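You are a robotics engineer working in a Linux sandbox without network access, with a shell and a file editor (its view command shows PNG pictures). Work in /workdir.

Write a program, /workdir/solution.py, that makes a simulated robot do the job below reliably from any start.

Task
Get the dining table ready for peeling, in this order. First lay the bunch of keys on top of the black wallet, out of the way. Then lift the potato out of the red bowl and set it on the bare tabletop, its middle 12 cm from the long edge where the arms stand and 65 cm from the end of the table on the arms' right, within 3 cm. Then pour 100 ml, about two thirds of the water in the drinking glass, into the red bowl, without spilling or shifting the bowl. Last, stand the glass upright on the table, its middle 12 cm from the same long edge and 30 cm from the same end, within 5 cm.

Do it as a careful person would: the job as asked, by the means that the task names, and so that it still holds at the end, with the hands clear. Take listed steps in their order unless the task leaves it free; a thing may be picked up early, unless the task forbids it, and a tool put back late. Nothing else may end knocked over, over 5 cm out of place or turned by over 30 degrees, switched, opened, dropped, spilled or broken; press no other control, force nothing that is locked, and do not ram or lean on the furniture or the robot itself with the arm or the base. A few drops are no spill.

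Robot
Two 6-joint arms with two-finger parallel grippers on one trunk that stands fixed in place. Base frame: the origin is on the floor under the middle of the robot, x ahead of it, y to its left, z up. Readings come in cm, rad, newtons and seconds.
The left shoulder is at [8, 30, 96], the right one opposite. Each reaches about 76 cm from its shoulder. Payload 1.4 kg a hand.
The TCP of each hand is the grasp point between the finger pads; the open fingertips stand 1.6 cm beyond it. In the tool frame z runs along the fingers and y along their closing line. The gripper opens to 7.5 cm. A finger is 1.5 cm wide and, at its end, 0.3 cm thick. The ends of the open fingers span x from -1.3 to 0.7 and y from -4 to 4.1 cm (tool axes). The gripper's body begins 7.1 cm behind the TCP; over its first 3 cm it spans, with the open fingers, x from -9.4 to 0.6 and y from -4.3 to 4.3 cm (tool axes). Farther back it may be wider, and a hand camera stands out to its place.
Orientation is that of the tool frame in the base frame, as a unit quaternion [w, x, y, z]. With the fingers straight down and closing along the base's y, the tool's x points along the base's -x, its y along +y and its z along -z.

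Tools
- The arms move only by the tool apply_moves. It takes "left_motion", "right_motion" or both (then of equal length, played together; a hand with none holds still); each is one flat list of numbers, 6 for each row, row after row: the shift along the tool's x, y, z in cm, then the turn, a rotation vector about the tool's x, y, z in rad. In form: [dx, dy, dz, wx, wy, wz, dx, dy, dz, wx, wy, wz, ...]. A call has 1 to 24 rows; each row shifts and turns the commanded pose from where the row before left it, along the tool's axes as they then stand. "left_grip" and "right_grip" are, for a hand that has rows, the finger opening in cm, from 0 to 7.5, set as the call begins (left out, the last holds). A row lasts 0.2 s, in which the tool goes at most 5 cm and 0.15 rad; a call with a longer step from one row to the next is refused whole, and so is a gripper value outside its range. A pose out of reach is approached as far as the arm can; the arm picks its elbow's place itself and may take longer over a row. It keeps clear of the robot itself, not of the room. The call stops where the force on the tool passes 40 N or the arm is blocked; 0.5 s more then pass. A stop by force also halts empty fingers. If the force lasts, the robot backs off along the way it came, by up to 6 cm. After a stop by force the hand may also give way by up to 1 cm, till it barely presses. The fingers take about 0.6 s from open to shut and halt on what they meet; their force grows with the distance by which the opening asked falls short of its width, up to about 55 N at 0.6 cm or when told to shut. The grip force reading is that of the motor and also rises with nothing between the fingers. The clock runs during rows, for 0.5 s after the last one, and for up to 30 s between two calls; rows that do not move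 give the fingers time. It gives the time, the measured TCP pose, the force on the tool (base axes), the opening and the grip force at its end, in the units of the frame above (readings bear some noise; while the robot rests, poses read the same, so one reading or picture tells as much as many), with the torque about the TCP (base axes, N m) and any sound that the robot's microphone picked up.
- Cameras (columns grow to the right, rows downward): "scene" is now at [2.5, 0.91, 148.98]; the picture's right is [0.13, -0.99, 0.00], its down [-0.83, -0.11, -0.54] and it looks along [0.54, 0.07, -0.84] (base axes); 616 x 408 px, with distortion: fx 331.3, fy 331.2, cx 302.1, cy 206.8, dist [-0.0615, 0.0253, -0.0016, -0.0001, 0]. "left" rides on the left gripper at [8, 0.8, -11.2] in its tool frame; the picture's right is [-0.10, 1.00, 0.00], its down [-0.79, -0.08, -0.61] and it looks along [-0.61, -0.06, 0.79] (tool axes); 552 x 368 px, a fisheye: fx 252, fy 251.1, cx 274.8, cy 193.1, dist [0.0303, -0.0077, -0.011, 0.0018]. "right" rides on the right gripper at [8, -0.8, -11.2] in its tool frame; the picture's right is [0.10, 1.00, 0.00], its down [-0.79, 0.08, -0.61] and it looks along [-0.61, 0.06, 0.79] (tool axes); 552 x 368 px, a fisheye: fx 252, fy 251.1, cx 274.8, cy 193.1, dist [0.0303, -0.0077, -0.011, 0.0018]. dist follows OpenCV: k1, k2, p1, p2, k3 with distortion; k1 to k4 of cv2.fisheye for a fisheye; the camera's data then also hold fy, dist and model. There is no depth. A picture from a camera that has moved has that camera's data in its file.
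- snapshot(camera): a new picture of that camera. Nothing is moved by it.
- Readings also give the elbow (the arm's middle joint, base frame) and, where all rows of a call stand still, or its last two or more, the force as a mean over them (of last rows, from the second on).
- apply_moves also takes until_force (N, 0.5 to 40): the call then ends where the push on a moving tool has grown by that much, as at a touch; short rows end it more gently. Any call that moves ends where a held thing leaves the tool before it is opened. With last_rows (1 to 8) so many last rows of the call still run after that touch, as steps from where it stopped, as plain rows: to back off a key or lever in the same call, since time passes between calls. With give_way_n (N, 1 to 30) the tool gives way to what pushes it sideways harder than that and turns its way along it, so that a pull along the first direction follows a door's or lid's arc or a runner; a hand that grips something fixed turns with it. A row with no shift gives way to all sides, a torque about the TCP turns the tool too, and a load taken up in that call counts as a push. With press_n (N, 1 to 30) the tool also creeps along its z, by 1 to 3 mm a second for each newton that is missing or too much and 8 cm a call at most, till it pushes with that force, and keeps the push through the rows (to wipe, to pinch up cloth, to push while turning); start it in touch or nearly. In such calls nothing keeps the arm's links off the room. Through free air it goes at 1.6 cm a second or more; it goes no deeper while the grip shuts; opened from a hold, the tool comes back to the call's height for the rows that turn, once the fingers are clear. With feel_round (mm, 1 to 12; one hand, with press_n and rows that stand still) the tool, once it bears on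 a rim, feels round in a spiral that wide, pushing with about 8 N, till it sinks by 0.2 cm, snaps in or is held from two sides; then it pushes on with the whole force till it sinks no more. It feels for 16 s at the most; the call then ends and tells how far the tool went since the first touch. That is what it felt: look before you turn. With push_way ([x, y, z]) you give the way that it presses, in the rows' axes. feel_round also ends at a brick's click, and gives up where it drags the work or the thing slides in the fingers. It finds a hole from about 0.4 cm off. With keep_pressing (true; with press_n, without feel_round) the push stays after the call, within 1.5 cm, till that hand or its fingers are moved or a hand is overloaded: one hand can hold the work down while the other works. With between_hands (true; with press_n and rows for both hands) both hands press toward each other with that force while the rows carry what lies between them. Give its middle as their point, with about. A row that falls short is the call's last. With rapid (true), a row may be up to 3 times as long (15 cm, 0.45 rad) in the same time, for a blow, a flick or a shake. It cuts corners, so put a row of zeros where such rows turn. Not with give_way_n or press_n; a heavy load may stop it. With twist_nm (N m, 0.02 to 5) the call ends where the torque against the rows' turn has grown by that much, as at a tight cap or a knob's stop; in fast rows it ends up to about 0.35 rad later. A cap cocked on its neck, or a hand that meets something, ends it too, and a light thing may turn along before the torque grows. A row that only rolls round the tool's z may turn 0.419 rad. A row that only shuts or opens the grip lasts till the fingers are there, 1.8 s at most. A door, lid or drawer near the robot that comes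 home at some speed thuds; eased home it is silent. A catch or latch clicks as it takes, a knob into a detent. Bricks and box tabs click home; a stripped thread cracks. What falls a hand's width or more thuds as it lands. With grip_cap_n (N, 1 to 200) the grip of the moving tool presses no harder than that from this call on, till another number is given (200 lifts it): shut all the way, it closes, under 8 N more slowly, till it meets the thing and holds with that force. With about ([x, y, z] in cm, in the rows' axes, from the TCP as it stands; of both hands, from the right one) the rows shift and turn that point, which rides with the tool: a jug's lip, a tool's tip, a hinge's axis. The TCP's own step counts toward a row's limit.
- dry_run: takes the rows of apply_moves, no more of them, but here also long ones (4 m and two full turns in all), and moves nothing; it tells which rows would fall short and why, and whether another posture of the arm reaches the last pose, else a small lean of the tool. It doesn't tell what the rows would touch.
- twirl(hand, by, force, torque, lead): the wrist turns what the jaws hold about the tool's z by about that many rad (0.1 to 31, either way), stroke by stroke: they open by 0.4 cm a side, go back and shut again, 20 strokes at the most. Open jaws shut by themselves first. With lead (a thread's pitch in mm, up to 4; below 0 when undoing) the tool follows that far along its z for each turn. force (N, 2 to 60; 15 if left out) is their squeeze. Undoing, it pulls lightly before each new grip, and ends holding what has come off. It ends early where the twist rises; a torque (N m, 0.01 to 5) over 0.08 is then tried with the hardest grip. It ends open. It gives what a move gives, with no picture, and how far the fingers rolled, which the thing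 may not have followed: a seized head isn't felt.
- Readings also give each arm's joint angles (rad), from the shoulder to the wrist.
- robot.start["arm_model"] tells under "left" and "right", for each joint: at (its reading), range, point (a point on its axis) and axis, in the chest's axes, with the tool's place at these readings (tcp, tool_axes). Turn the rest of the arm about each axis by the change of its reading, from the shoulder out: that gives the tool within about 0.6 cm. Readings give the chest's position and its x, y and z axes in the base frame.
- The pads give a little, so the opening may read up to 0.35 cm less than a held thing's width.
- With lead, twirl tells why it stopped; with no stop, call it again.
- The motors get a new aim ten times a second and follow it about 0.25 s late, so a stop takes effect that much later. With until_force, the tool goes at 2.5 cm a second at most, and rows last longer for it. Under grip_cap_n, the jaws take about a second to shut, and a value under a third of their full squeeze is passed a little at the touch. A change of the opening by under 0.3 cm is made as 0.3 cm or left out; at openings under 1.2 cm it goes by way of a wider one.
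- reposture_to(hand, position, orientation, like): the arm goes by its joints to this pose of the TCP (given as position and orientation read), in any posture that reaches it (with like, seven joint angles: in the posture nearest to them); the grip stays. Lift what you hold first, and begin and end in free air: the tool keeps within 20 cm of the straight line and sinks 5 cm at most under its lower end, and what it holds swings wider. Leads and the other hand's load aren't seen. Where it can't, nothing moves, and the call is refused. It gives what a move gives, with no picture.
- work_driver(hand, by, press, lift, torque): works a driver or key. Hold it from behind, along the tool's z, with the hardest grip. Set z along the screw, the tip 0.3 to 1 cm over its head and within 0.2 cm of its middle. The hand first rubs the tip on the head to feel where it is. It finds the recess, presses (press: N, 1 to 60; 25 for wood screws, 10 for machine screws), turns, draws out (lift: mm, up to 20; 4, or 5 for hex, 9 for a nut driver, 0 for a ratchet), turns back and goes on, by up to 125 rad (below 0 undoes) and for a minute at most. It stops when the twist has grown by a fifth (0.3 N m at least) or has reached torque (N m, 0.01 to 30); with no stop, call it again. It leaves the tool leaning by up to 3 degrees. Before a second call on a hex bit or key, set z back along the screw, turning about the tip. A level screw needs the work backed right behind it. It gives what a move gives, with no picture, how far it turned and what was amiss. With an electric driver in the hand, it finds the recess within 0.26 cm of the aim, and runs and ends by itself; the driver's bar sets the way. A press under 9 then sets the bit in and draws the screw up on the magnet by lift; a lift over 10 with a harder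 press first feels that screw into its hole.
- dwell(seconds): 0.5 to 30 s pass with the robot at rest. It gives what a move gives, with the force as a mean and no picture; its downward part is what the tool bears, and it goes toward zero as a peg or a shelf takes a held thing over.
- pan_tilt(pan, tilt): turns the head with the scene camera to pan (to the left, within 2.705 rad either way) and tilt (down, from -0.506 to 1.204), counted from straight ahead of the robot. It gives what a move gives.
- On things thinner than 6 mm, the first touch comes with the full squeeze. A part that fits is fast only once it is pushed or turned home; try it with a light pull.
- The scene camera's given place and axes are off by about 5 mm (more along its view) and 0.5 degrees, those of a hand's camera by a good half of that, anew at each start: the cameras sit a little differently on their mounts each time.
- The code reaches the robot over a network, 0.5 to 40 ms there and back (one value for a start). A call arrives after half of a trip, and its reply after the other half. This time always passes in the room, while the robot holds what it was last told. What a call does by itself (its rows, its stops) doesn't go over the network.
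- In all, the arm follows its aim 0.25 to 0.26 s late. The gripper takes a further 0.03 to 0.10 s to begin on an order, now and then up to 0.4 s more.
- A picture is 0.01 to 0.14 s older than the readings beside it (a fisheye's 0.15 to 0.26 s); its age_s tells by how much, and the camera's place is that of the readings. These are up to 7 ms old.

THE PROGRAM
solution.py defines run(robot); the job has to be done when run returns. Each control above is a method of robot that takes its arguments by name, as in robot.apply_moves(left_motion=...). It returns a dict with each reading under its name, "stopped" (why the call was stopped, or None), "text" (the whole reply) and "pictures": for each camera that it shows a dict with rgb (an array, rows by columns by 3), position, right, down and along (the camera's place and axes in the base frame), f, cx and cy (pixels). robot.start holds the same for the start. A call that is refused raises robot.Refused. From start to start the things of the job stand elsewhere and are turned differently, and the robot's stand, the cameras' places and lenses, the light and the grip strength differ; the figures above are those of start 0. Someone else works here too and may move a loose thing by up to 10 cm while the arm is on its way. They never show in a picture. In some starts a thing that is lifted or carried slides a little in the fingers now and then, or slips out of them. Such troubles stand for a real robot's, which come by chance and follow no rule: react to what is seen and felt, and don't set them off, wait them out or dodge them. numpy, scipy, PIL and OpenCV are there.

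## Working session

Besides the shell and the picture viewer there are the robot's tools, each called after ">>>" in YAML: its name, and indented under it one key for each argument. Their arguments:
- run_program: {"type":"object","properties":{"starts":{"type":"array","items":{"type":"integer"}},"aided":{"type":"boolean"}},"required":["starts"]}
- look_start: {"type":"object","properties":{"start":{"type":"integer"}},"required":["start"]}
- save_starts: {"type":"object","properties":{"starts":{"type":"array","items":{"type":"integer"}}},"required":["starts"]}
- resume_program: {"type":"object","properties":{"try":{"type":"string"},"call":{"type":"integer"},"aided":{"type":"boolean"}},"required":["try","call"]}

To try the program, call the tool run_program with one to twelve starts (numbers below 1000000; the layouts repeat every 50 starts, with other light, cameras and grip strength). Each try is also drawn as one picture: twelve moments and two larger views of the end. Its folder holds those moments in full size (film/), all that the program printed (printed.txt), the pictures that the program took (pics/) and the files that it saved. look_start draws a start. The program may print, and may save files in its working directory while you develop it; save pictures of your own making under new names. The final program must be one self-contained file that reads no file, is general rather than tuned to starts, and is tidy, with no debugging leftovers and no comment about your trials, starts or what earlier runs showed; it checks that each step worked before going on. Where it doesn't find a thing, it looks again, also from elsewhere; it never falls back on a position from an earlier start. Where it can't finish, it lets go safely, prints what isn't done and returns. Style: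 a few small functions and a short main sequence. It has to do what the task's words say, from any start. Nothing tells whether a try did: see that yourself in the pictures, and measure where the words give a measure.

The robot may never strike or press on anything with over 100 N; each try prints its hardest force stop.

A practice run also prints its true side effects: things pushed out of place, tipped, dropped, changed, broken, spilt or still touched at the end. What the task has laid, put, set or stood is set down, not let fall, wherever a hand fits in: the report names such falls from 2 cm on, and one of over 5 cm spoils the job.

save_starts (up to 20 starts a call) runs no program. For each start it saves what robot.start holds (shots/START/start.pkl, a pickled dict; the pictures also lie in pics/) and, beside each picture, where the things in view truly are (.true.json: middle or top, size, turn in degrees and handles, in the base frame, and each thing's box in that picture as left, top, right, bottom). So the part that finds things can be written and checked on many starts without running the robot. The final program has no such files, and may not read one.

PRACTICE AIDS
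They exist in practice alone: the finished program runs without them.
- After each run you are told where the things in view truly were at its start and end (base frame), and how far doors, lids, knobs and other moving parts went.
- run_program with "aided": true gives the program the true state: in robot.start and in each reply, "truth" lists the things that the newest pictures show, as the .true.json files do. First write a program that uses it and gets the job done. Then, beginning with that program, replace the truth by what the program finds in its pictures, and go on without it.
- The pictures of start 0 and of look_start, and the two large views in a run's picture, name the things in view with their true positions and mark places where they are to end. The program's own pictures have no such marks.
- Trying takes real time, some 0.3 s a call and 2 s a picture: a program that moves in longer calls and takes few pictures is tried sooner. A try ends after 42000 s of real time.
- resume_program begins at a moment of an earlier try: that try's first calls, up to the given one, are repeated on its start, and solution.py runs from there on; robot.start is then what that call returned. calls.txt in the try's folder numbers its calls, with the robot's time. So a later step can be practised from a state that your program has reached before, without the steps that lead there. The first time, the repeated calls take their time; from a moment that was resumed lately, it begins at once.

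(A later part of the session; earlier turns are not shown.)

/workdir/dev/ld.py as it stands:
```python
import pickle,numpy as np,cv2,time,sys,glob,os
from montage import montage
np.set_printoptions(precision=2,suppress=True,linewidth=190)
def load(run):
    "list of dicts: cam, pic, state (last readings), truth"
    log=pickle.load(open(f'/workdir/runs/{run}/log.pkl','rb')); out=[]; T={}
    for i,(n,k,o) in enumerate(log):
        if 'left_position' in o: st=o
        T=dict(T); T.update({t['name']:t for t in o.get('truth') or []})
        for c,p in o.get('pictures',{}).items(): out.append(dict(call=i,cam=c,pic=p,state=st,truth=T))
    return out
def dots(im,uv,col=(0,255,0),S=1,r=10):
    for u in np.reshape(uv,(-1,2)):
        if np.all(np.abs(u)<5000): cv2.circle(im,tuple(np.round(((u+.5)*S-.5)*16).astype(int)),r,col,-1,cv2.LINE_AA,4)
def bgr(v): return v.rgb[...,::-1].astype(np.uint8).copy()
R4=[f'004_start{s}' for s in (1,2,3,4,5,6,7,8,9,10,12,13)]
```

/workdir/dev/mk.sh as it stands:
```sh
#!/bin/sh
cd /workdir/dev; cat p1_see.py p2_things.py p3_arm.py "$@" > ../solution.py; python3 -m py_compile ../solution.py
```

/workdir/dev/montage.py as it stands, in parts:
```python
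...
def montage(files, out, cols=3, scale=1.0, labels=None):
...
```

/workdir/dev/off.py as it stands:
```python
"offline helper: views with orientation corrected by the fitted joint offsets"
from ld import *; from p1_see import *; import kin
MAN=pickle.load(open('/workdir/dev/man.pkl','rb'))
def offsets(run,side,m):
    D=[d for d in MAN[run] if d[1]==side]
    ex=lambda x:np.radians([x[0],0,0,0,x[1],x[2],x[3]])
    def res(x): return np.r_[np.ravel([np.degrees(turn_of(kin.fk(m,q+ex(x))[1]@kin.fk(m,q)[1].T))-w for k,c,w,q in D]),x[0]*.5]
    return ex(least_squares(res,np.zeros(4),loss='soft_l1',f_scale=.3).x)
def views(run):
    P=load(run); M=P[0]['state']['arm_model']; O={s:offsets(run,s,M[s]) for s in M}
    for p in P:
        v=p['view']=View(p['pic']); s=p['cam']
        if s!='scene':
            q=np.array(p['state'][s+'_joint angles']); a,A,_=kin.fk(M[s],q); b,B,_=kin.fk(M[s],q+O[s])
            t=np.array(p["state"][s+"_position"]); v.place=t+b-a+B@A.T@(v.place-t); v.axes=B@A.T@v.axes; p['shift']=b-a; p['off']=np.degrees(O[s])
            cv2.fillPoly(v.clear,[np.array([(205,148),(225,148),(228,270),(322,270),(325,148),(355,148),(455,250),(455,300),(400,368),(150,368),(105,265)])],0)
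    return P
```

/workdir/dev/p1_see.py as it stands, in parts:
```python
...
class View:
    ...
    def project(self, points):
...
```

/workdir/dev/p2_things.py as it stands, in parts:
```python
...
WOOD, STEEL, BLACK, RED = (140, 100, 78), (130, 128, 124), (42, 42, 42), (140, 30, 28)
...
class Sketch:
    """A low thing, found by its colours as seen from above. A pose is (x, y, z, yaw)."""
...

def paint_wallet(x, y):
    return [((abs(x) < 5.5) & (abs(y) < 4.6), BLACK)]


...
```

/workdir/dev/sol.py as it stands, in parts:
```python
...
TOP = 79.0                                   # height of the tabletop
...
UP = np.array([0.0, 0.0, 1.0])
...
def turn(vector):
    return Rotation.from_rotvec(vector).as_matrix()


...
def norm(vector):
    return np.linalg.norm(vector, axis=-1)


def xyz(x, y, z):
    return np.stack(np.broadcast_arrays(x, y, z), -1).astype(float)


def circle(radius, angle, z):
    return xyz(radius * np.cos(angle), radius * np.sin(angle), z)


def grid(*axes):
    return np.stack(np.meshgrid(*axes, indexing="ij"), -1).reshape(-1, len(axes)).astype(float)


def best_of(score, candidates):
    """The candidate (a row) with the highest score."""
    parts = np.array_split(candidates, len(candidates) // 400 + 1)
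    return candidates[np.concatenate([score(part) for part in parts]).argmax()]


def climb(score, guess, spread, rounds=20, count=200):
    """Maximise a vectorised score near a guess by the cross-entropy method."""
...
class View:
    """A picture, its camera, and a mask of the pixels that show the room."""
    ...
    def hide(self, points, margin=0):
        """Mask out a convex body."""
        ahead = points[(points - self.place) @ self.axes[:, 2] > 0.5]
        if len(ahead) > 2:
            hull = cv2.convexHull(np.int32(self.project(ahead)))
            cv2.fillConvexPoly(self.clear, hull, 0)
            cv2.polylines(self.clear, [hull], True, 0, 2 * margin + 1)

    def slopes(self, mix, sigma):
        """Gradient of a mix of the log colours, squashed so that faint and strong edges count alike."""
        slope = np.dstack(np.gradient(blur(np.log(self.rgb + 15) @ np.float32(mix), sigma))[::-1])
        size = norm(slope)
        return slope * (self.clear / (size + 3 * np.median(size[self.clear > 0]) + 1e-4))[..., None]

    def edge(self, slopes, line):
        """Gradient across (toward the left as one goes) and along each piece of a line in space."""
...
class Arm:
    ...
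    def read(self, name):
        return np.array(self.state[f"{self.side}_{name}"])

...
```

```bash
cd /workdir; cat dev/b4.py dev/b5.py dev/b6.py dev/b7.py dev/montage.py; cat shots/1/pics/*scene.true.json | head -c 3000
```

```text
from ld import *; from sol import *
H=pickle.load(open('heads.pkl','rb'))
deep,long=82,140
ends=[((0,8,z),(0,long-8,z)) for z in (0,-3.4)]+[((deep,2,0),(deep,long-2,0))]+[((8,y,0),(deep,y,0)) for y in (0,long/2-.4,long/2+.4,long)]
lines=np.array([np.linspace(a,b,50) for a,b in ends])+[0,0,TOP]
out=[]
for run,(V,T,tr,w) in H.items():
    for v in V: v.place=v.place+T.seen_too_high*UP
    true=np.array(tr['dining table']['top'])-[41,70,79]; res=[]
    for use,pen in (([3],.005),([3],.03),([1,2,3],.005),([1,2,3],.03),([0,1,2,3],.015)):
        S=[(V[i],V[i].slopes(GREY,1.0)) for i in use]
        def score(s): 
            t=0
            for v,sl in S:
                a,b=v.edge(sl,lines+s[:,None,None]); t=t+(abs(a)-abs(b)).mean((1,2))
            return t/len(S)-pen*s[:,2]**2
        s0=best_of(score,true+grid(np.arange(-3,3,.3),np.arange(-2,2,.3),np.arange(-1.5,1.6,.3)))
        s,q=climb(score,s0,[.2,.2,.2]); res.append(s-true)
    v=V[3]; sl=v.slopes(GREY,.8); xs=np.arange(-4,4.1,.5)
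    print(run,*res); out.append(res)
    print('      profile',np.array([v.edge(sl,lines[0]+true+[x,0,0])[0].mean() for x in xs]))
print(np.std(out,0),np.mean(out,0))
from off import *
ims=[]
for run in R4[:5]:
    P=views(run); g=np.array(P[19]['truth']['glass']['centre'])
    for i in (19,20,21):
        v=P[i]['view']; c=v.project(g[None])[0].astype(int)
        im=cv2.getRectSubPix(bgr(v),(130,170),(float(c[0]),float(c[1])))[::-1,::-1]
        ims.append(cv2.resize(im,None,fx=2,fy=2,interpolation=cv2.INTER_CUBIC))
        if run==R4[0]: print(v.place-g+[0,0,5.5],np.array(P[i]['state']['right_position'])-g+[0,0,5.5])
montage(ims[0::3]+ims[1::3]+ims[2::3],'/tmp/m.png',5,1.0)
from off import *; import sol
def conv(v):
    w=sol.View.__new__(sol.View); w.__dict__.update(v.__dict__); return w
for run in R4:
    P=views(run); print(run)
    for name,K,idx in (('bunch of keys',sol.KEYS,(7,8,9)),('wallet',sol.WALLET,(9,11)),('bowl',sol.BOWL,(12,13)),('potato',sol.POTATO_IN_BOWL,(6,12,13)),('glass',sol.GLASS,(19,20,21))):
        o=[]
        for i in idx:
            t=P[i]['truth'][name]; c=np.array(t['centre']); R=3 if name=='potato' else 12
            f,q=K.find(conv(P[i]['view']),c[:2]-R-.13,c[:2]+R)
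            o.append('%5.1f %5.1f z%4.1f %4d q%.2f'%(*(f[:2]-c[:2]),f[2]-79,(np.degrees(f[3])-t['yaw']+90)%180-90 if name not in('bowl','glass') else 0,q))
        print('   %-7s'%name[-6:],' | '.join(o))
from off import *
ims=[]
for run,i in (('004_start1',11),('004_start6',11),('004_start12',11),('004_start1',12),('004_start7',13),('004_start9',12),('004_start7',19),('004_start13',19),('004_start13',20)):
    P=views(run); v=P[i]['view']; ims.append(bgr(v)[::-1,::-1]); print(run,i,v.place)
montage(ims,'/tmp/m.png',3,1.0)
import sys, cv2, numpy as np
def montage(files, out, cols=3, scale=1.0, labels=None):
    ims=[cv2.imread(f) if isinstance(f,str) else f for f in files]
    h=max(i.shape[0] for i in ims); w=max(i.shape[1] for i in ims)
    rows=(len(ims)+cols-1)//cols
    M=np.zeros((rows*h,cols*w,3),np.uint8)
    for k,i in enumerate(ims):
        i=i.copy()
        if i.ndim==2: i=cv2.cvtColor(i,cv2.COLOR_GRAY2BGR)
        lab=labels[k] if labels else (files[k][-30:] if isinstance(files[k],str) else str(k))
        cv2.putText(i,lab,(3,14),0,0.45,(0,255,255),1)
        M[k//cols*h:k//cols*h+i.shape[0],k%cols*w:k%cols*w+i.shape[1]]=i
    if scale!=1: M=cv2.resize(M,None,fx=scale,fy=scale,interpolation=cv2.INTER_AREA if scale<1 else cv2.INTER_CUBIC)
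    cv2.imwrite(out,M)
if __name__=='__main__':
    montage(sys.argv[4:],sys.argv[1],int(sys.argv[2]),float(sys.argv[3]))
{"time_s": 0.0, "things": [{"name": "bunch of keys", "centre": [65.5, 7.4, 79.3], "size": [7.0, 6.4, 0.7], "yaw": 179.0, "tilt": 0, "foot_top_z": [79.0, 79.7], "box": [297, 127, 316, 143]}, {"name": "wallet", "centre": [51.3, 37.5, 79.9], "size": [11.0, 9.2, 1.8], "yaw": 40.0, "tilt": 0, "foot_top_z": [79.0, 80.8], "box": [199, 149, 222, 178]}, {"name": "potato", "centre": [61.0, -13.0, 81.7], "size": [8.4, 5.7, 4.4], "yaw": 180.0, "tilt": 0, "foot_top_z": [79.5, 83.9], "box": [361, 136, 379, 158]}, {"name": "dining table", "top": [87.0, 10.0, 79.0], "size": [76.0, 128.0], "yaw": -180.0}, {"name": "glass", "centre": [53.1, -31.7, 84.5], "size": [6.8, 6.8, 11.0], "yaw": 25.0, "tilt": 0, "foot_top_z": [79.0, 90.0], "box": [420, 147, 455, 184]}, {"name": "bowl", "centre": [61.0, -13.0, 82.0], "size": [15.0, 14.3, 5.9], "yaw": -180.0, "tilt": 0, "foot_top_z": [79.0, 84.9], "box": [348, 122, 398, 164]}, {"name": "charging plug", "centre": [79.8, 30.4, 79.4], "size": [1.0, 0.6, 2.4], "yaw": -108.0, "tilt": 90, "foot_top_z": [79.1, 79.7]}]}
```

View /workdir/start0/pics/000_scene.png

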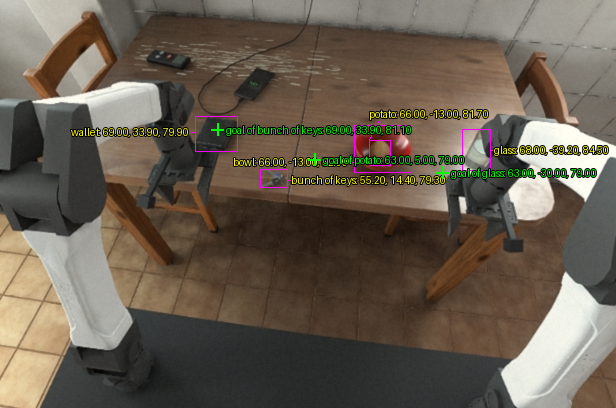

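```bash
cd /workdir/dev; python3 - <<'E'
s=open('p2_things.py').read()
i=s.index('def paint_wallet')
s=s[:i]+'''class Solid:
    """A thing found by its outline, inside which a mix of the log colours is higher. A pose is (x, y, z, yaw)."""

    def __init__(self, name, outline, mix, radius, height, turns, sure):
        self.name, self.outline, self.mix, self.radius, self.height = name, outline, mix, radius, height
        self.yaws, self.sure = np.radians(np.arange(0, turns, 22.5)), sure

    def match(self, view, slopes, poses):
        spin = turn(-poses[:, 3:] * UP)
        eye = np.einsum("nij,nj->ni", spin, view.place - poses[:, :3])
        line = poses[:, None, :3] + self.outline(eye) @ spin
        return view.edge(slopes, line)[0].mean(1) - 0.03 * (poses[:, 2] - TOP) ** 2

    def find(self, view, low, high):
        """The best pose (of the foot's middle) between two corners (x, y), and its match."""
        per_cm = view.focal[0] / norm(xyz(*(low + high) / 2, TOP) - view.place)
        step = 0.4 if len(self.yaws) == 1 and view.fisheye else 0.8
        xs, ys = [np.arange(a, b, step) for a, b in zip(low, high)]
        coarse, fine = view.slopes(self.mix, max(1.5, 0.45 * step * per_cm)), view.slopes(self.mix, 1.0)
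        pose = best_of(lambda p: self.match(view, coarse, p), grid(xs, ys, [TOP], self.yaws))
        pose = climb(lambda p: self.match(view, coarse, p), pose, [0.4, 0.4, 0.3, 0.15], 10)[0]
        return climb(lambda p: self.match(view, fine, p), pose, [0.15, 0.15, 0.15, 0.05], 12)


def vessel(heights, radii):
    """The outline of a round vessel. Outlines run anticlockwise, for eyes given in the thing's own frame."""
    z = np.linspace(heights[0], heights[-1], 16)
    r = np.interp(z, heights, radii)

    def outline(eye):
        away, bearing = np.hypot(eye[:, :1], eye[:, 1:2]), np.arctan2(eye[:, 1:2], eye[:, :1])
        side = np.arccos(np.clip((r + np.gradient(r, z) * (eye[:, 2:] - z)) / away, -1, 1))
        sweep = np.linspace(0, 1, 16)[1:-1]
        rim = side[:, -1:] + sweep * (2 * np.pi * (eye[:, 2:] > z[-1]) - 2 * side[:, -1:])
        return np.concatenate([circle(r, bearing + side, z), circle(r[-1], bearing + rim, z[-1]),
                               circle(r, bearing - side, z)[:, ::-1]], 1)
    return outline


def box(length, width, height):
    corners = xyz([1, -1, -1, 1], [1, 1, -1, -1], 0) * [length / 2, width / 2, 0]
    sides = np.linspace(corners, np.roll(corners, -1, 0), 12, axis=1)[:, 1:-1]
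    middles = sides.mean(1)

    def outline(eye):
        far = eye @ middles.T < np.square(middles).sum(1)
        return (sides + far[..., None, None] * height * UP).reshape(len(eye), -1, 3)
    return outline


def egg(length, width, height):
    half, angles = np.array([length, width, height]) / 2, np.linspace(0, 2 * np.pi, 33)[:, None]

    def outline(eye):
        eye = (eye / half - UP)[:, None]
        away, aside = norm(eye)[..., None], np.cross(UP, eye)
        aside /= norm(aside)[..., None]
        ring = np.cos(angles) * aside + np.sin(angles) * np.cross(eye / away, aside)
        return (eye / away ** 2 + np.sqrt(np.maximum(1 - away ** -2, 0)) * ring + UP) * half
    return outline


KEYS = Sketch("keys", paint_keys, WOOD, 0.4, 3.7, 0.7, 0.4, 360, 0.5)
KEYS_ON_WALLET = Sketch("keys", paint_keys, BLACK, 2.2, 3.7, 2.5, 0.4, 360, 0.5)
WALLET = Solid("wallet", box(11, 9.2, 1.8), (-1, 0, 0), 6.5, 1.8, 180, 0.5)
POTATO = Solid("potato", egg(8.4, 5.7, 4.4), (0, 1, -1), 4.2, 4.9, 180, 0.45)
BOWL = Solid("bowl", vessel((1.5, 3, 4.5, 5.9), (5.5, 6.35, 7.05, 7.48)), (1, -0.6, -0.4), 7.5, 5.9, 1, 0.55)
GLASS = Solid("glass", vessel((0.5, 11), (2.83, 3.37)), (-1, 0, 0), 3.4, 11, 1, 0.4)
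'''
open('p2_things.py','w').write(s)
s=open('off.py').read()
s=s.replace("v.place=t+b-a+B@A.T","h=np.array(M[s]['at']); dr=kin.fk(M[s],h+O[s])[0]-kin.fk(M[s],h)[0]; v.place=t+b-a-dr+B@A.T")
open('off.py','w').write(s)
E
./mk.sh; cp ../solution.py sol.py
cat > b6.py <<'E'
from off import *; import sol
def conv(v):
    w=sol.View.__new__(sol.View); w.__dict__.update(v.__dict__); return w
for run in R4:
    P=views(run); print(run)
    tb=P[3]['truth']['dining table']['top']; lo=np.array([tb[0]-41+2,tb[1]-70+2]); hi=lo+[45,136]
    for name,K,idx in (('wallet',sol.WALLET,(3,9,11)),('bowl',sol.BOWL,(3,12,13)),('potato',sol.POTATO,(3,12,13,14)),('glass',sol.GLASS,(3,19,20,21))):
        o=[]
        for i in idx:
            t=P[i]['truth'][name]; c=np.array(t['centre']); R=12 if i>3 else 100; t0=time.time()
            f,q=K.find(conv(P[i]['view']),np.maximum(lo,c[:2]-R-.13),np.minimum(hi,c[:2]+R))
            o.append('%5.1f %5.1f z%4.1f %4d q%.2f %.0fs'%(*(f[:2]-c[:2]),f[2]-79,(np.degrees(f[3])-t['yaw']+90)%180-90 if name not in('bowl','glass') else 0,q,time.time()-t0))
        print('   %-7s'%name[-6:],' | '.join(o))
E
time python3 b6.py
```

```text
004_start1
   wallet   35.5 -11.3 z 0.1  -58 q0.58 0s |  11.0 -13.2 z-0.3   23 q0.07 0s |   1.4   1.0 z-0.6    1 q0.61 0s
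   bowl     24.5  49.8 z-0.0    0 q0.39 0s |  -0.5  -0.1 z 0.4    0 q0.75 0s |  -0.5   0.0 z 0.1    0 q0.74 0s
   potato    1.4  -0.8 z-0.1  -12 q0.48 0s |   5.5   1.9 z-1.5   -4 q0.47 0s |   2.7   0.9 z 0.1   -3 q0.49 0s |  10.8  11.8 z-0.0   29 q0.05 0s
   glass    16.9 -27.1 z-0.1    0 q0.50 0s |  -0.6   0.0 z 0.2    0 q0.57 0s |  -0.4  -0.0 z-0.3    0 q0.58 0s |  -0.8  -0.0 z 0.0    0 q0.59 0s
004_start2
   wallet   33.4  -5.0 z 0.1  -67 q0.65 0s |   0.0  -0.6 z-0.1    0 q0.38 0s |   1.1  -0.6 z-0.4    0 q0.63 0s
   bowl      1.0  -0.1 z-0.2    0 q0.85 0s |   0.3  -0.2 z 0.3    0 q0.75 0s |  -0.0   0.0 z 0.2    0 q0.74 0s
   potato    0.8  -0.0 z 0.2   -4 q0.77 0s |   4.9   1.1 z-1.0   16 q0.52 0s |   3.8   0.8 z-0.2   28 q0.48 0s |  11.9   9.8 z 0.0   44 q0.06 0s
   glass    -0.6   0.4 z 0.0    0 q0.77 0s |   0.2  -0.4 z-0.1    0 q0.61 0s |   0.4  -0.3 z-0.4    0 q0.60 0s |   0.1  -0.3 z 0.1    0 q0.58 0s
004_start3
   wallet   24.2 -13.3 z 0.1   89 q0.64 0s |  13.8  -5.4 z-0.5  -75 q0.52 0s |  -0.2   0.4 z-0.5   -1 q0.74 0s
   bowl     18.3 -45.6 z 0.2    0 q0.40 0s |   0.9  -0.5 z-0.4    0 q0.75 0s |   0.4  -0.3 z-0.4    0 q0.69 0s
   potato   23.1 -42.1 z-0.2  -11 q0.40 0s |   4.1   0.0 z-0.9   29 q0.54 0s |   7.3   1.3 z-1.4   13 q0.47 0s |  12.1  13.4 z-0.2  -41 q0.36 0s
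   glass    10.4 -19.1 z-0.2    0 q0.53 0s |   0.3  -0.6 z-0.4    0 q0.64 0s |   0.5  -0.7 z-0.5    0 q0.64 0s |   0.3  -0.7 z-0.2    0 q0.53 0s
004_start4
   wallet   30.4  -5.5 z 0.2  -33 q0.66 0s |  -0.9  -0.6 z 0.4    0 q0.31 0s |  -0.5   0.5 z-0.3   -3 q0.58 0s
   bowl      0.1  -0.6 z-0.0    0 q0.95 0s |  -0.1  -0.5 z 0.4    0 q0.83 0s |   0.5  -0.4 z 0.1    0 q0.72 0s
   potato    0.8  -0.7 z 0.2    9 q0.79 0s |   4.0   0.0 z-0.5   15 q0.58 0s |   5.8   0.5 z-0.6   29 q0.52 0s |  10.4  10.9 z 0.0   -8 q0.13 0s
   glass    18.0 -20.6 z 0.1    0 q0.58 0s |   0.0  -0.5 z-0.0    0 q0.64 0s |   0.3  -0.4 z-0.3    0 q0.66 0s |  -0.1  -0.3 z 0.1    0 q0.64 0s
004_start5
   wallet   34.3   6.3 z-0.1  -88 q0.65 0s |   5.4  -1.4 z 0.1   14 q0.30 0s |   0.2   0.0 z-0.2    2 q0.50 0s
   bowl     19.5  51.1 z 0.1    0 q0.38 0s |   0.8  -0.6 z-0.2    0 q0.71 0s |   0.5  -0.4 z-0.1    0 q0.60 0s
   potato    2.4   0.1 z-0.1   65 q0.51 0s |   4.1   0.0 z-0.9   31 q0.47 0s |   5.3   0.5 z-0.7   24 q0.49 0s |  12.0  12.9 z-0.1  -72 q0.28 0s
   glass    21.9  59.3 z 0.1    0 q0.44 0s |   0.5  -0.6 z-0.5    0 q0.56 0s |   0.8  -0.5 z-0.7    0 q0.58 0s |   0.6  -0.5 z-0.3    0 q0.54 0s
004_start6
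   wallet   31.8 -11.0 z 0.2  -15 q0.63 0s |   5.3 -13.5 z-0.3  -31 q0.06 0s |  -0.0   0.2 z-0.4    9 q0.57 0s
   bowl      0.8   1.0 z-0.1    0 q0.73 0s |  -0.3  -0.5 z-0.0    0 q0.84 0s |   0.5  -0.5 z-0.5    0 q0.67 0s
   potato    0.7   1.5 z 0.3   -3 q0.73 0s |   4.3  -0.4 z-1.2   15 q0.48 0s |   5.3   0.1 z-0.9   -1 q0.51 0s |  13.4  14.5 z-1.1   88 q0.29 0s
   glass    24.1  69.6 z 0.0    0 q0.56 0s |   0.2  -0.7 z-0.3    0 q0.60 0s |   0.0  -0.6 z-0.2    0 q0.66 0s |   0.1  -0.4 z-0.2    0 q0.64 0s
004_start7
   wallet   33.8  -2.4 z 0.2   21 q0.67 0s |   2.0   0.2 z-0.4    4 q0.33 0s |   0.6   0.4 z-0.3    0 q0.61 0s
   bowl     15.5 -43.7 z 0.2    0 q0.43 0s |  -0.7  -0.3 z 0.5    0 q0.83 0s |  -0.2  -0.2 z 0.3    0 q0.85 0s
   potato    4.1   0.0 z 0.0    1 q0.56 0s |   4.0   0.3 z-0.8   20 q0.53 0s |   6.5   1.1 z-1.0    2 q0.46 0s |  16.0  13.6 z 0.0   55 q0.14 0s
   glass    11.1 -11.5 z-0.2    0 q0.55 0s |  -0.0  -0.4 z-0.1    0 q0.57 0s |   0.1  -0.2 z-0.6    0 q0.65 0s |  -0.3  -0.2 z-0.0    0 q0.65 0s
004_start8
   wallet   34.4 -17.1 z 0.1   40 q0.68 0s |  13.6 -11.1 z-0.6  -26 q0.10 0s |   0.3   0.9 z-0.4    4 q0.65 0s
   bowl      0.7  -0.2 z-0.3    0 q0.87 0s |  -0.4  -0.8 z 0.5    0 q0.84 0s |   0.2  -0.8 z-0.1    0 q0.77 0s
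   potato    0.2   0.4 z 0.2   -7 q0.74 0s |   5.0  -0.5 z-1.0   21 q0.52 0s |   8.4   0.4 z-1.4   -1 q0.44 0s |  13.3  11.2 z-0.4  -39 q0.24 0s
   glass    16.9 -27.5 z-0.2    0 q0.53 0s |  -0.3  -0.6 z 0.1    0 q0.62 0s |  -0.2  -0.7 z-0.3    0 q0.63 0s |  -0.4  -0.7 z 0.0    0 q0.55 0s
004_start9
   wallet   32.5  -6.6 z-0.0  -47 q0.62 0s |   0.3  -0.1 z-0.3    0 q0.26 0s |   0.7   0.4 z-0.5    1 q0.60 0s
   bowl     24.9  48.6 z 0.3    0 q0.38 0s |  -0.3   0.1 z-0.1    0 q0.77 0s |  -0.2   0.1 z-0.5    0 q0.66 0s
   potato   30.4  44.9 z 0.1   12 q0.48 0s |   1.6   0.6 z-0.4   16 q0.54 0s |   1.7   0.7 z-0.2   12 q0.56 0s |  10.5  12.8 z 0.1  -55 q0.34 0s
   glass     0.6  -0.6 z 0.1    0 q0.79 0s |  -0.3  -0.0 z-0.4    0 q0.58 0s |  -0.4  -0.0 z-0.2    0 q0.69 0s |  -0.2  -0.1 z-0.3    0 q0.62 0s
004_start10
   wallet   24.2  -8.3 z-0.0   37 q0.64 0s |  22.7  -5.7 z-0.5  -34 q0.52 0s |  -0.5   0.6 z-0.5    2 q0.62 0s
   bowl      5.9  -7.2 z-0.0    0 q0.56 0s |   0.3   0.1 z 0.2    0 q0.80 0s |  -0.0   0.2 z 0.1    0 q0.75 0s
   potato    3.0  -0.6 z-0.1  -47 q0.56 0s |   3.4   0.8 z-0.4   15 q0.58 0s |   3.4   0.8 z-0.2   19 q0.53 0s |  12.8  10.9 z-0.5  -46 q0.19 0s
   glass    -0.6   0.2 z 0.1    0 q0.79 0s |   0.1  -0.3 z 0.1    0 q0.62 0s |   0.3  -0.1 z 0.1    0 q0.65 0s |   0.1  -0.2 z 0.0    0 q0.65 0s
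004_start12
   wallet    0.7  -0.5 z-0.1   -2 q0.81 0s |   2.2   2.2 z-0.4  -76 q0.40 0s |   1.5   1.2 z-0.6    1 q0.67 0s
   bowl      1.2  -0.7 z 0.0    0 q0.91 0s |  -0.0  -0.1 z 0.2    0 q0.74 0s |   0.2   0.2 z 0.2    0 q0.80 0s
   potato    2.2  -0.4 z 0.2   -7 q0.62 0s |   5.0   0.7 z-0.9   21 q0.47 0s |   9.9   2.0 z-1.5   -7 q0.34 0s |  11.6  11.6 z-0.1   23 q0.06 0s
   glass     0.7  -0.3 z 0.1    0 q0.70 0s |   0.2  -0.1 z 0.2    0 q0.54 0s |   0.4   0.0 z-0.4    0 q0.57 0s |  -0.0   0.1 z 0.1    0 q0.55 0s
004_start13
   wallet   25.8  -6.4 z 0.2   61 q0.66 0s |   0.9  -1.0 z 0.1  -88 q0.34 0s |   0.4  -0.1 z-0.4    0 q0.67 0s
   bowl     14.6 -45.6 z-0.0    0 q0.45 0s |   0.2  -0.1 z 0.2    0 q0.81 0s |   0.8  -0.0 z-0.3    0 q0.78 0s
   potato    1.4  -0.4 z-0.1   10 q0.62 0s |   5.0   0.5 z-1.1   19 q0.48 0s |   5.2   0.7 z-0.7   21 q0.47 0s |  12.1  10.3 z 0.0    7 q0.03 0s
   glass    19.9 -16.6 z 0.1    0 q0.55 0s |   0.5  -0.6 z-1.1    0 q0.54 0s |   0.7  -0.6 z-0.6    0 q0.65 0s |   0.3  -0.3 z-0.1    0 q0.64 0s
real	0m20.054s
user	0m18.988s
sys	0m0.894s
```

```bash
cd /workdir/dev; cat > b7.py <<'E'
from off import *; import sol
ims=[]
for run,i in (('004_start1',3),('004_start2',12),('004_start3',13),('004_start9',12),('004_start12',13)):
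    P=views(run); v=P[i]['view']; t=P[i]['truth']['potato']; c=np.array(t['centre']); 
    u=v.project(c[None])[0]; S=4 if i==3 else 2; W=(320//S,240//S)
    L=np.log(v.rgb+15)
    pose=np.array([[c[0],c[1],79.5,0]]); line=pose[:,None,:3]+sol.POTATO.outline(v.place-pose[:,:3])
    for im in (bgr(v),np.uint8(np.clip(128+200*(L@[0,1,-1]),0,255)),np.uint8(np.clip(220+150*(L@[-1,1,0]),0,255)),np.uint8(np.clip(220+150*(L@[-1,2,-1]),0,255))):
        if im.ndim==2: im=cv2.cvtColor(im,cv2.COLOR_GRAY2BGR)
        im=cv2.resize(cv2.getRectSubPix(im,W,(float(u[0]),float(u[1]))),None,fx=S,fy=S,interpolation=cv2.INTER_CUBIC)
        dots(im,(v.project(line)-u)*S+[160,120],r=14)
        ims.append(im if i==3 else im[::-1,::-1])
montage(ims,'/tmp/m.png',4,1.0)
E
python3 b7.py
```

```text
(no output)
```

View /tmp/m.png

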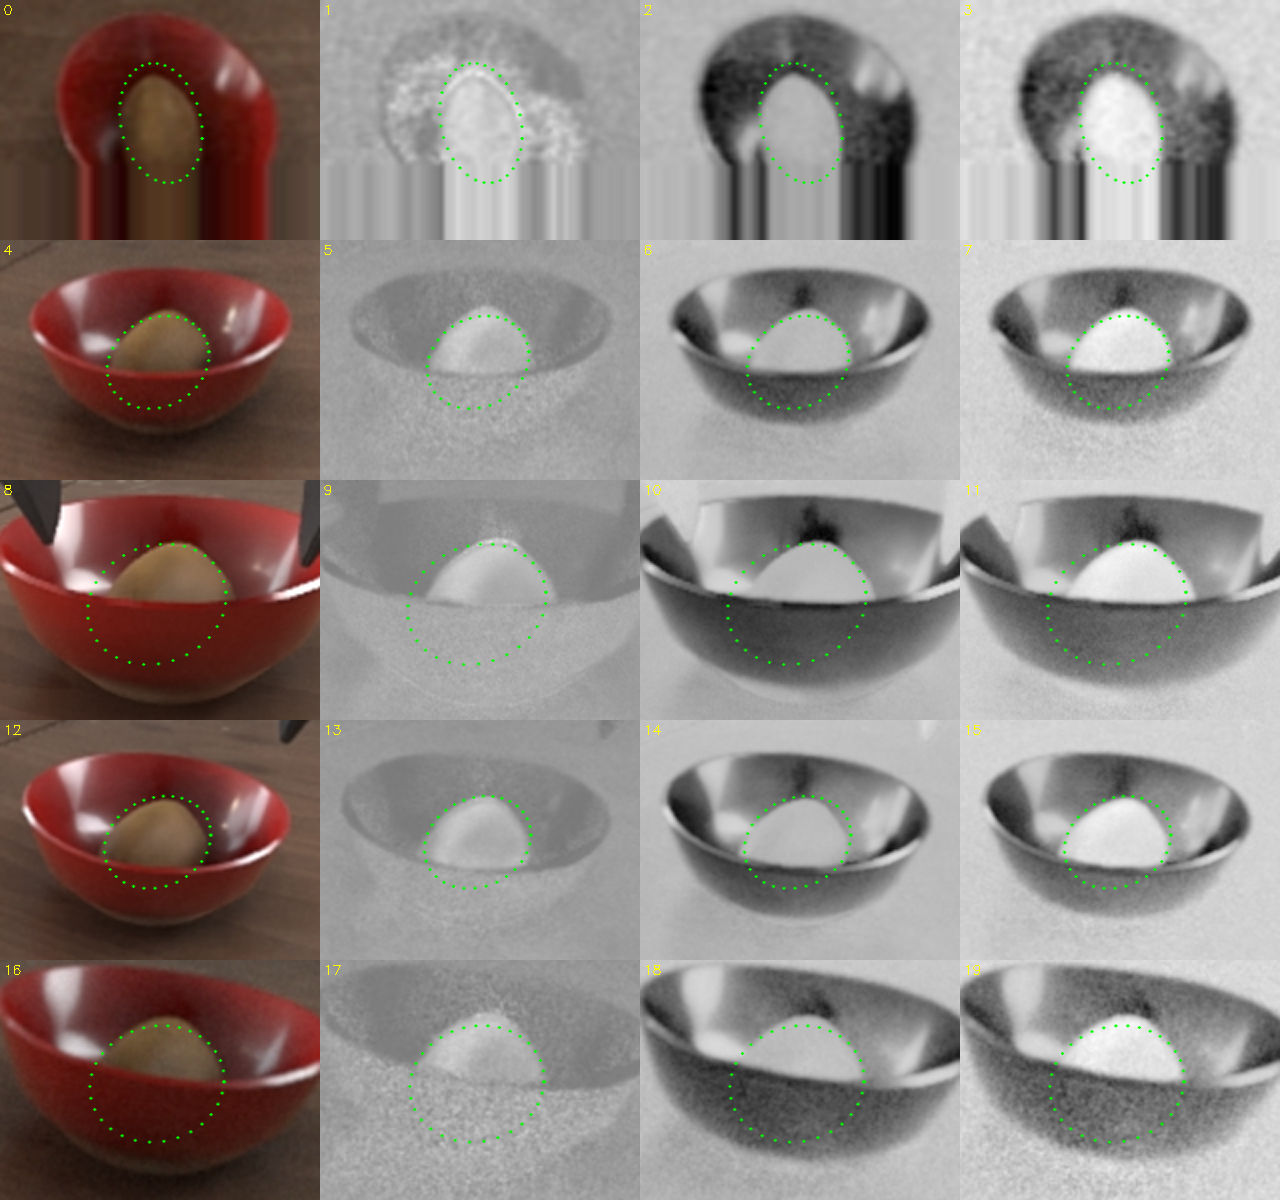

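```bash
cd /workdir/dev; sed -i 's/egg(8.4, 5.7, 4.4), (0, 1, -1)/egg(8.2, 5.5, 4.4), (-1, 2, -1)/' p2_things.py; ./mk.sh; cp ../solution.py sol.py
cat > b6.py <<'E'
from off import *; import sol
def conv(v):
    w=sol.View.__new__(sol.View); w.__dict__.update(v.__dict__); w.clear=w.clear.copy(); return w
for run in R4:
    P=views(run); print(run)
    tb=P[3]['truth']['dining table']['top']; lo=np.array([tb[0]-41+2,tb[1]-70+2]); hi=lo+[45,136]
    for name,K,idx in (('wallet',sol.WALLET,(4,5,6)),('bowl',sol.BOWL,(4,5,6)),('potato',sol.POTATO,(4,5,6,12,13)),('glass',sol.GLASS,(4,5,6))):
        o=[]
        for i in idx:
            t=P[i]['truth'][name]; c=np.array(t['centre']); R=12 if i>6 else 100; t0=time.time(); v=conv(P[i]['view'])
            if i>6:
                b,q=sol.BOWL.find(v,c[:2]-5,c[:2]+5); e=v.place-b[:3]
                for a in np.arctan2(e[1],e[0])+np.arange(-1.2,1.2,.2):
                    v.hide(b[:3]+circle(np.array([[7.4],[4]]),np.array([a,a+.2]),np.array([[5.9],[0]])).reshape(-1,3),3)
            f,q=K.find(v,np.maximum(lo,c[:2]-R-.13),np.minimum(hi,c[:2]+R))
            o.append('%5.1f %5.1f z%4.1f %4d q%.2f'%(*(f[:2]-c[:2]),f[2]-79,(np.degrees(f[3])-t['yaw']+90)%180-90 if name not in('bowl','glass') else 0,q))
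        print('   %-7s'%name[-6:],' | '.join(o))
E
time python3 b6.py; grep -n pan_tilt e2.py
```

```text
004_start1
   wallet    0.2   0.5 z-0.2    0 q0.73 |  -0.2  -0.5 z-0.1    0 q0.78 |  -0.4  -0.2 z-0.1    1 q0.78
   bowl      0.3  -0.1 z-0.0    0 q0.86 |  -0.2  -0.8 z-0.0    0 q0.86 |  -0.1  -0.5 z 0.0    0 q0.87
   potato    0.5   0.2 z 0.0    0 q0.85 |   0.4  -0.7 z 0.0    0 q0.85 |   0.2  -0.3 z 0.0   -4 q0.85 |   4.7  -1.0 z 0.3  -68 q0.44 |   5.8   6.1 z 0.3   77 q0.44
   glass    -0.5   0.2 z 0.2    0 q0.64 |  -0.6  -0.6 z 0.1    0 q0.69 |  -0.8  -0.3 z 0.1    0 q0.70
004_start2
   wallet   -0.7  -0.7 z 0.1    0 q0.75 |  -0.7  -0.7 z-0.1    0 q0.80 |  -0.7  -0.7 z-0.0    1 q0.80
   bowl     -0.6  -0.5 z-0.1    0 q0.91 |  -0.7  -0.4 z-0.0    0 q0.91 |  -0.3  -0.4 z-0.1    0 q0.92
   potato   -0.0  -0.2 z 0.0    0 q0.93 |  -0.1  -0.3 z-0.0   -1 q0.92 |   0.0  -0.2 z-0.0   -2 q0.93 |   5.9  -1.1 z 0.1  -69 q0.46 |   4.9   1.2 z-0.5   17 q0.44
   glass    -1.3   0.2 z 0.0    0 q0.67 |  -1.3   0.3 z-0.0    0 q0.72 |  -1.2   0.3 z 0.0    0 q0.71
004_start3
   wallet    0.3   0.5 z-0.2    0 q0.76 |  -0.2   1.0 z-0.2   -1 q0.80 |   0.1   0.8 z-0.2    0 q0.81
   bowl      1.0   0.3 z-0.1    0 q0.90 |   0.2   0.9 z-0.0    0 q0.91 |   0.6   0.7 z 0.0    0 q0.91
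   potato    1.4   0.6 z 0.0   -2 q0.92 |   0.8   1.1 z 0.0   -1 q0.92 |   1.2   0.9 z-0.0   -2 q0.92 |   4.3  -2.1 z 0.5  -62 q0.61 |   9.5   0.1 z-1.2  -51 q0.42
   glass     0.6   0.7 z 0.1    0 q0.68 |  -0.1   1.3 z-0.0    0 q0.71 |   0.4   1.0 z 0.1    0 q0.72
004_start4
   wallet   -0.9   0.3 z-0.1    1 q0.78 |  -0.7  -0.2 z-0.1    0 q0.82 |  -0.9  -0.2 z-0.1    0 q0.82
   bowl     -0.3   0.4 z 0.2    0 q0.90 |  -0.1   0.0 z 0.0    0 q0.91 |   0.0   0.1 z 0.1    0 q0.92
   potato    0.4   0.5 z 0.0   -1 q0.93 |   0.7  -0.0 z-0.0    0 q0.92 |   0.4   0.1 z-0.0   -1 q0.93 |   4.7  -1.8 z 0.3  -64 q0.63 |   5.0   0.4 z-0.4   26 q0.46
   glass    -0.4   0.7 z 0.1    0 q0.71 |   0.0   0.2 z 0.0    0 q0.75 |  -0.2   0.2 z 0.1    0 q0.76
004_start5
   wallet   -0.2   0.3 z 0.0    0 q0.76 |   0.0  -0.8 z-0.0    0 q0.79 |  -0.5  -0.4 z 0.0    0 q0.79
   bowl      0.3  -0.5 z 0.3    0 q0.84 |   0.5  -1.4 z 0.4    0 q0.85 |   0.4  -1.2 z 0.2    0 q0.88
   potato    1.1  -0.4 z 0.0    0 q0.87 |   1.3  -1.4 z 0.1    0 q0.87 |   0.9  -1.0 z 0.0    0 q0.89 |   5.0  -1.7 z 0.0  -65 q0.54 |   3.5   0.1 z-0.3   11 q0.41
   glass    -0.1  -0.7 z 0.4    0 q0.63 |   0.4  -1.9 z 0.3    0 q0.66 |  -0.2  -1.3 z 0.3    0 q0.66
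004_start6
   wallet    1.0   2.0 z-0.2    0 q0.75 |  -0.5   1.4 z-0.0    1 q0.78 |  -0.2   1.7 z-0.0    1 q0.79
   bowl      1.6   0.9 z 0.1    0 q0.89 |  -0.2   1.1 z 0.1    0 q0.88 |   0.3   1.2 z 0.2    0 q0.89
   potato    2.1   1.2 z 0.0    3 q0.89 |   0.6   1.0 z 0.0    0 q0.89 |   1.0   1.2 z 0.0   -2 q0.90 |   3.8  -2.2 z 0.0  -75 q0.61 |   4.8  -0.1 z-0.9   16 q0.45
   glass     0.8   1.1 z 0.2    0 q0.65 |  -0.6   1.1 z 0.1    0 q0.70 |   0.0   1.1 z 0.1    0 q0.71
004_start7
   wallet   -0.6   0.1 z-0.0    2 q0.72 |  -1.1   0.2 z-0.1    1 q0.76 |  -0.7   0.3 z-0.1   -1 q0.76
   bowl     -0.3   0.4 z 0.1    0 q0.89 |  -0.9   0.7 z-0.0    0 q0.89 |  -0.5   0.5 z 0.0    0 q0.90
   potato    0.5   0.3 z 0.0    2 q0.90 |  -0.3   0.5 z-0.0   -1 q0.91 |   0.0   0.6 z 0.0   -1 q0.92 |   4.8  -1.8 z 0.2  -64 q0.58 |   3.5   0.4 z-0.2   15 q0.44
   glass    -1.1   1.5 z-0.0    0 q0.65 |  -2.0   1.9 z-0.3    0 q0.58 |  -1.5   1.8 z-0.1    0 q0.64
004_start8
   wallet   -0.7  -0.7 z-0.3   -3 q0.69 |  -1.0  -0.8 z-0.3    0 q0.74 |  -0.8  -0.9 z-0.3    0 q0.74
   bowl     -1.0   0.4 z 0.0    0 q0.87 |  -0.9   0.2 z 0.0    0 q0.89 |  -1.0   0.3 z 0.1    0 q0.88
   potato   -0.2   0.3 z 0.0    0 q0.87 |  -0.0  -0.1 z-0.0    1 q0.87 |  -0.1   0.0 z-0.0   -1 q0.88 |   4.1  -2.3 z 0.5  -68 q0.66 |   8.2  -2.6 z-0.3  -73 q0.47
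   glass    -1.3   0.9 z-0.0    0 q0.67 |  -0.9   0.4 z-0.1    0 q0.72 |  -1.1   0.7 z-0.0    0 q0.72
004_start9
   wallet   -0.6  -1.2 z-0.4    1 q0.75 |   0.1  -0.7 z-0.2    3 q0.79 |  -0.1  -1.1 z-0.3    1 q0.79
   bowl     -0.0  -0.6 z 0.0    0 q0.90 |   0.3  -0.3 z 0.1    0 q0.90 |   0.6  -0.5 z-0.0    0 q0.91
   potato    0.4  -0.5 z 0.0   -2 q0.91 |   1.0  -0.3 z 0.0   -2 q0.92 |   0.9  -0.5 z 0.0   -2 q0.93 |   4.2  -1.1 z 0.2  -62 q0.54 |   6.2  -0.4 z-0.6  -67 q0.40
   glass    -0.4   0.0 z 0.1    0 q0.66 |   0.4  -0.1 z 0.1    0 q0.70 |   0.2  -0.1 z 0.1    0 q0.69
004_start10
   wallet    0.2   0.4 z-0.3    0 q0.77 |  -0.2   0.1 z-0.1    0 q0.79 |  -0.1   0.2 z-0.2    0 q0.81
   bowl      0.4   0.0 z 0.1    0 q0.91 |   0.3  -0.3 z 0.0    0 q0.91 |   0.3  -0.2 z 0.0    0 q0.91
   potato    0.8   0.3 z 0.0   -1 q0.93 |   0.7  -0.0 z 0.0   -2 q0.93 |   0.7   0.1 z 0.0   -3 q0.93 |   6.2  -1.3 z 0.3  -58 q0.54 |   3.8   1.1 z-0.3   17 q0.48
   glass    -0.3   0.4 z 0.1    0 q0.65 |  -0.4   0.2 z 0.2    0 q0.70 |  -0.3   0.3 z 0.1    0 q0.69
004_start12
   wallet    0.2  -0.2 z-0.2    0 q0.72 |   1.0   0.1 z-0.1    0 q0.77 |   0.6  -0.1 z-0.1    0 q0.78
   bowl      0.7  -0.2 z 0.2    0 q0.85 |   1.1  -0.2 z 0.3    0 q0.86 |   0.9  -0.2 z 0.2    0 q0.86
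   potato    1.6  -0.3 z 0.0   -1 q0.85 |   2.1  -0.3 z 0.0    4 q0.85 |   1.9  -0.4 z 0.0    4 q0.86 |   5.1  -0.9 z 0.1  -66 q0.59 |  10.1  -1.6 z-0.5  -77 q0.34
   glass     0.6  -0.0 z 0.2    0 q0.56 |   0.8   0.0 z 0.3    0 q0.61 |   1.0  -0.2 z 0.1    0 q0.61
004_start13
   wallet   -0.1   1.3 z-0.1    0 q0.77 |  -0.5   0.1 z-0.1    0 q0.79 |  -0.7   0.4 z-0.0    0 q0.79
   bowl     -0.0   0.6 z 0.2    0 q0.89 |  -0.3  -0.4 z 0.1    0 q0.91 |  -0.5   0.1 z 0.2    0 q0.90
   potato    0.8   0.8 z 0.0   -1 q0.93 |   0.4  -0.4 z 0.0   -1 q0.93 |   0.2   0.2 z 0.0   -1 q0.94 |   4.7  -1.6 z 0.3  -62 q0.58 |   4.4   0.5 z-0.5   23 q0.44
   glass    -0.4   0.6 z 0.1    0 q0.71 |  -0.6  -0.6 z 0.1    0 q0.73 |  -0.8   0.0 z 0.1    0 q0.74
15:        robot.pan_tilt(pan=pan,tilt=tilt); snap('scene')
real	0m31.161s
user	0m30.864s
sys	0m0.341s
```

```bash
cd /workdir/dev; cat > b8.py <<'E'
from off import *; import sol
from b6c import conv
ims=[]
for run in R4[:6]:
    P=views(run); g=np.array(P[19]['truth']['glass']['centre'])
    for i in (19,20):
        v=conv(P[i]['view']); c=v.project(g[None])[0].astype(int); L=np.log(v.rgb+15)
        for im in (bgr(v),np.uint8(np.clip(200+400*(L@[-1,1,0]),0,255))):
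            if im.ndim==2: im=cv2.cvtColor(im,cv2.COLOR_GRAY2BGR)
            im=cv2.getRectSubPix(im,(110,150),(float(c[0]),float(c[1])))[::-1,::-1]
            ims.append(cv2.resize(im,None,fx=2,fy=2,interpolation=cv2.INTER_CUBIC))
        if run==R4[0]: print(v.place-g+[0,0,5.5],np.array(P[i]['state']['right_position'])-g+[0,0,5.5],P[i]['truth']['glass'])
montage(ims,'/tmp/m.png',6,1.0)
E
cat > b6c.py <<'E'
import sol
def conv(v):
    w=sol.View.__new__(sol.View); w.__dict__.update(v.__dict__); w.clear=w.clear.copy(); return w
E
python3 b8.py
```

```text
[-25.72   0.36  19.64] [-11.78   0.38  17.  ] {'name': 'glass', 'centre': [53.1, -31.7, 84.5], 'size': [6.8, 6.8, 11.0], 'yaw': 25.0, 'tilt': 0, 'foot_top_z': [79.0, 90.0]}
[-23.78   0.1   12.72] [-9.59  0.36 12.37] {'name': 'glass', 'centre': [53.1, -31.7, 84.5], 'size': [6.8, 6.8, 11.0], 'yaw': 25.0, 'tilt': 0, 'foot_top_z': [79.0, 90.0]}
```

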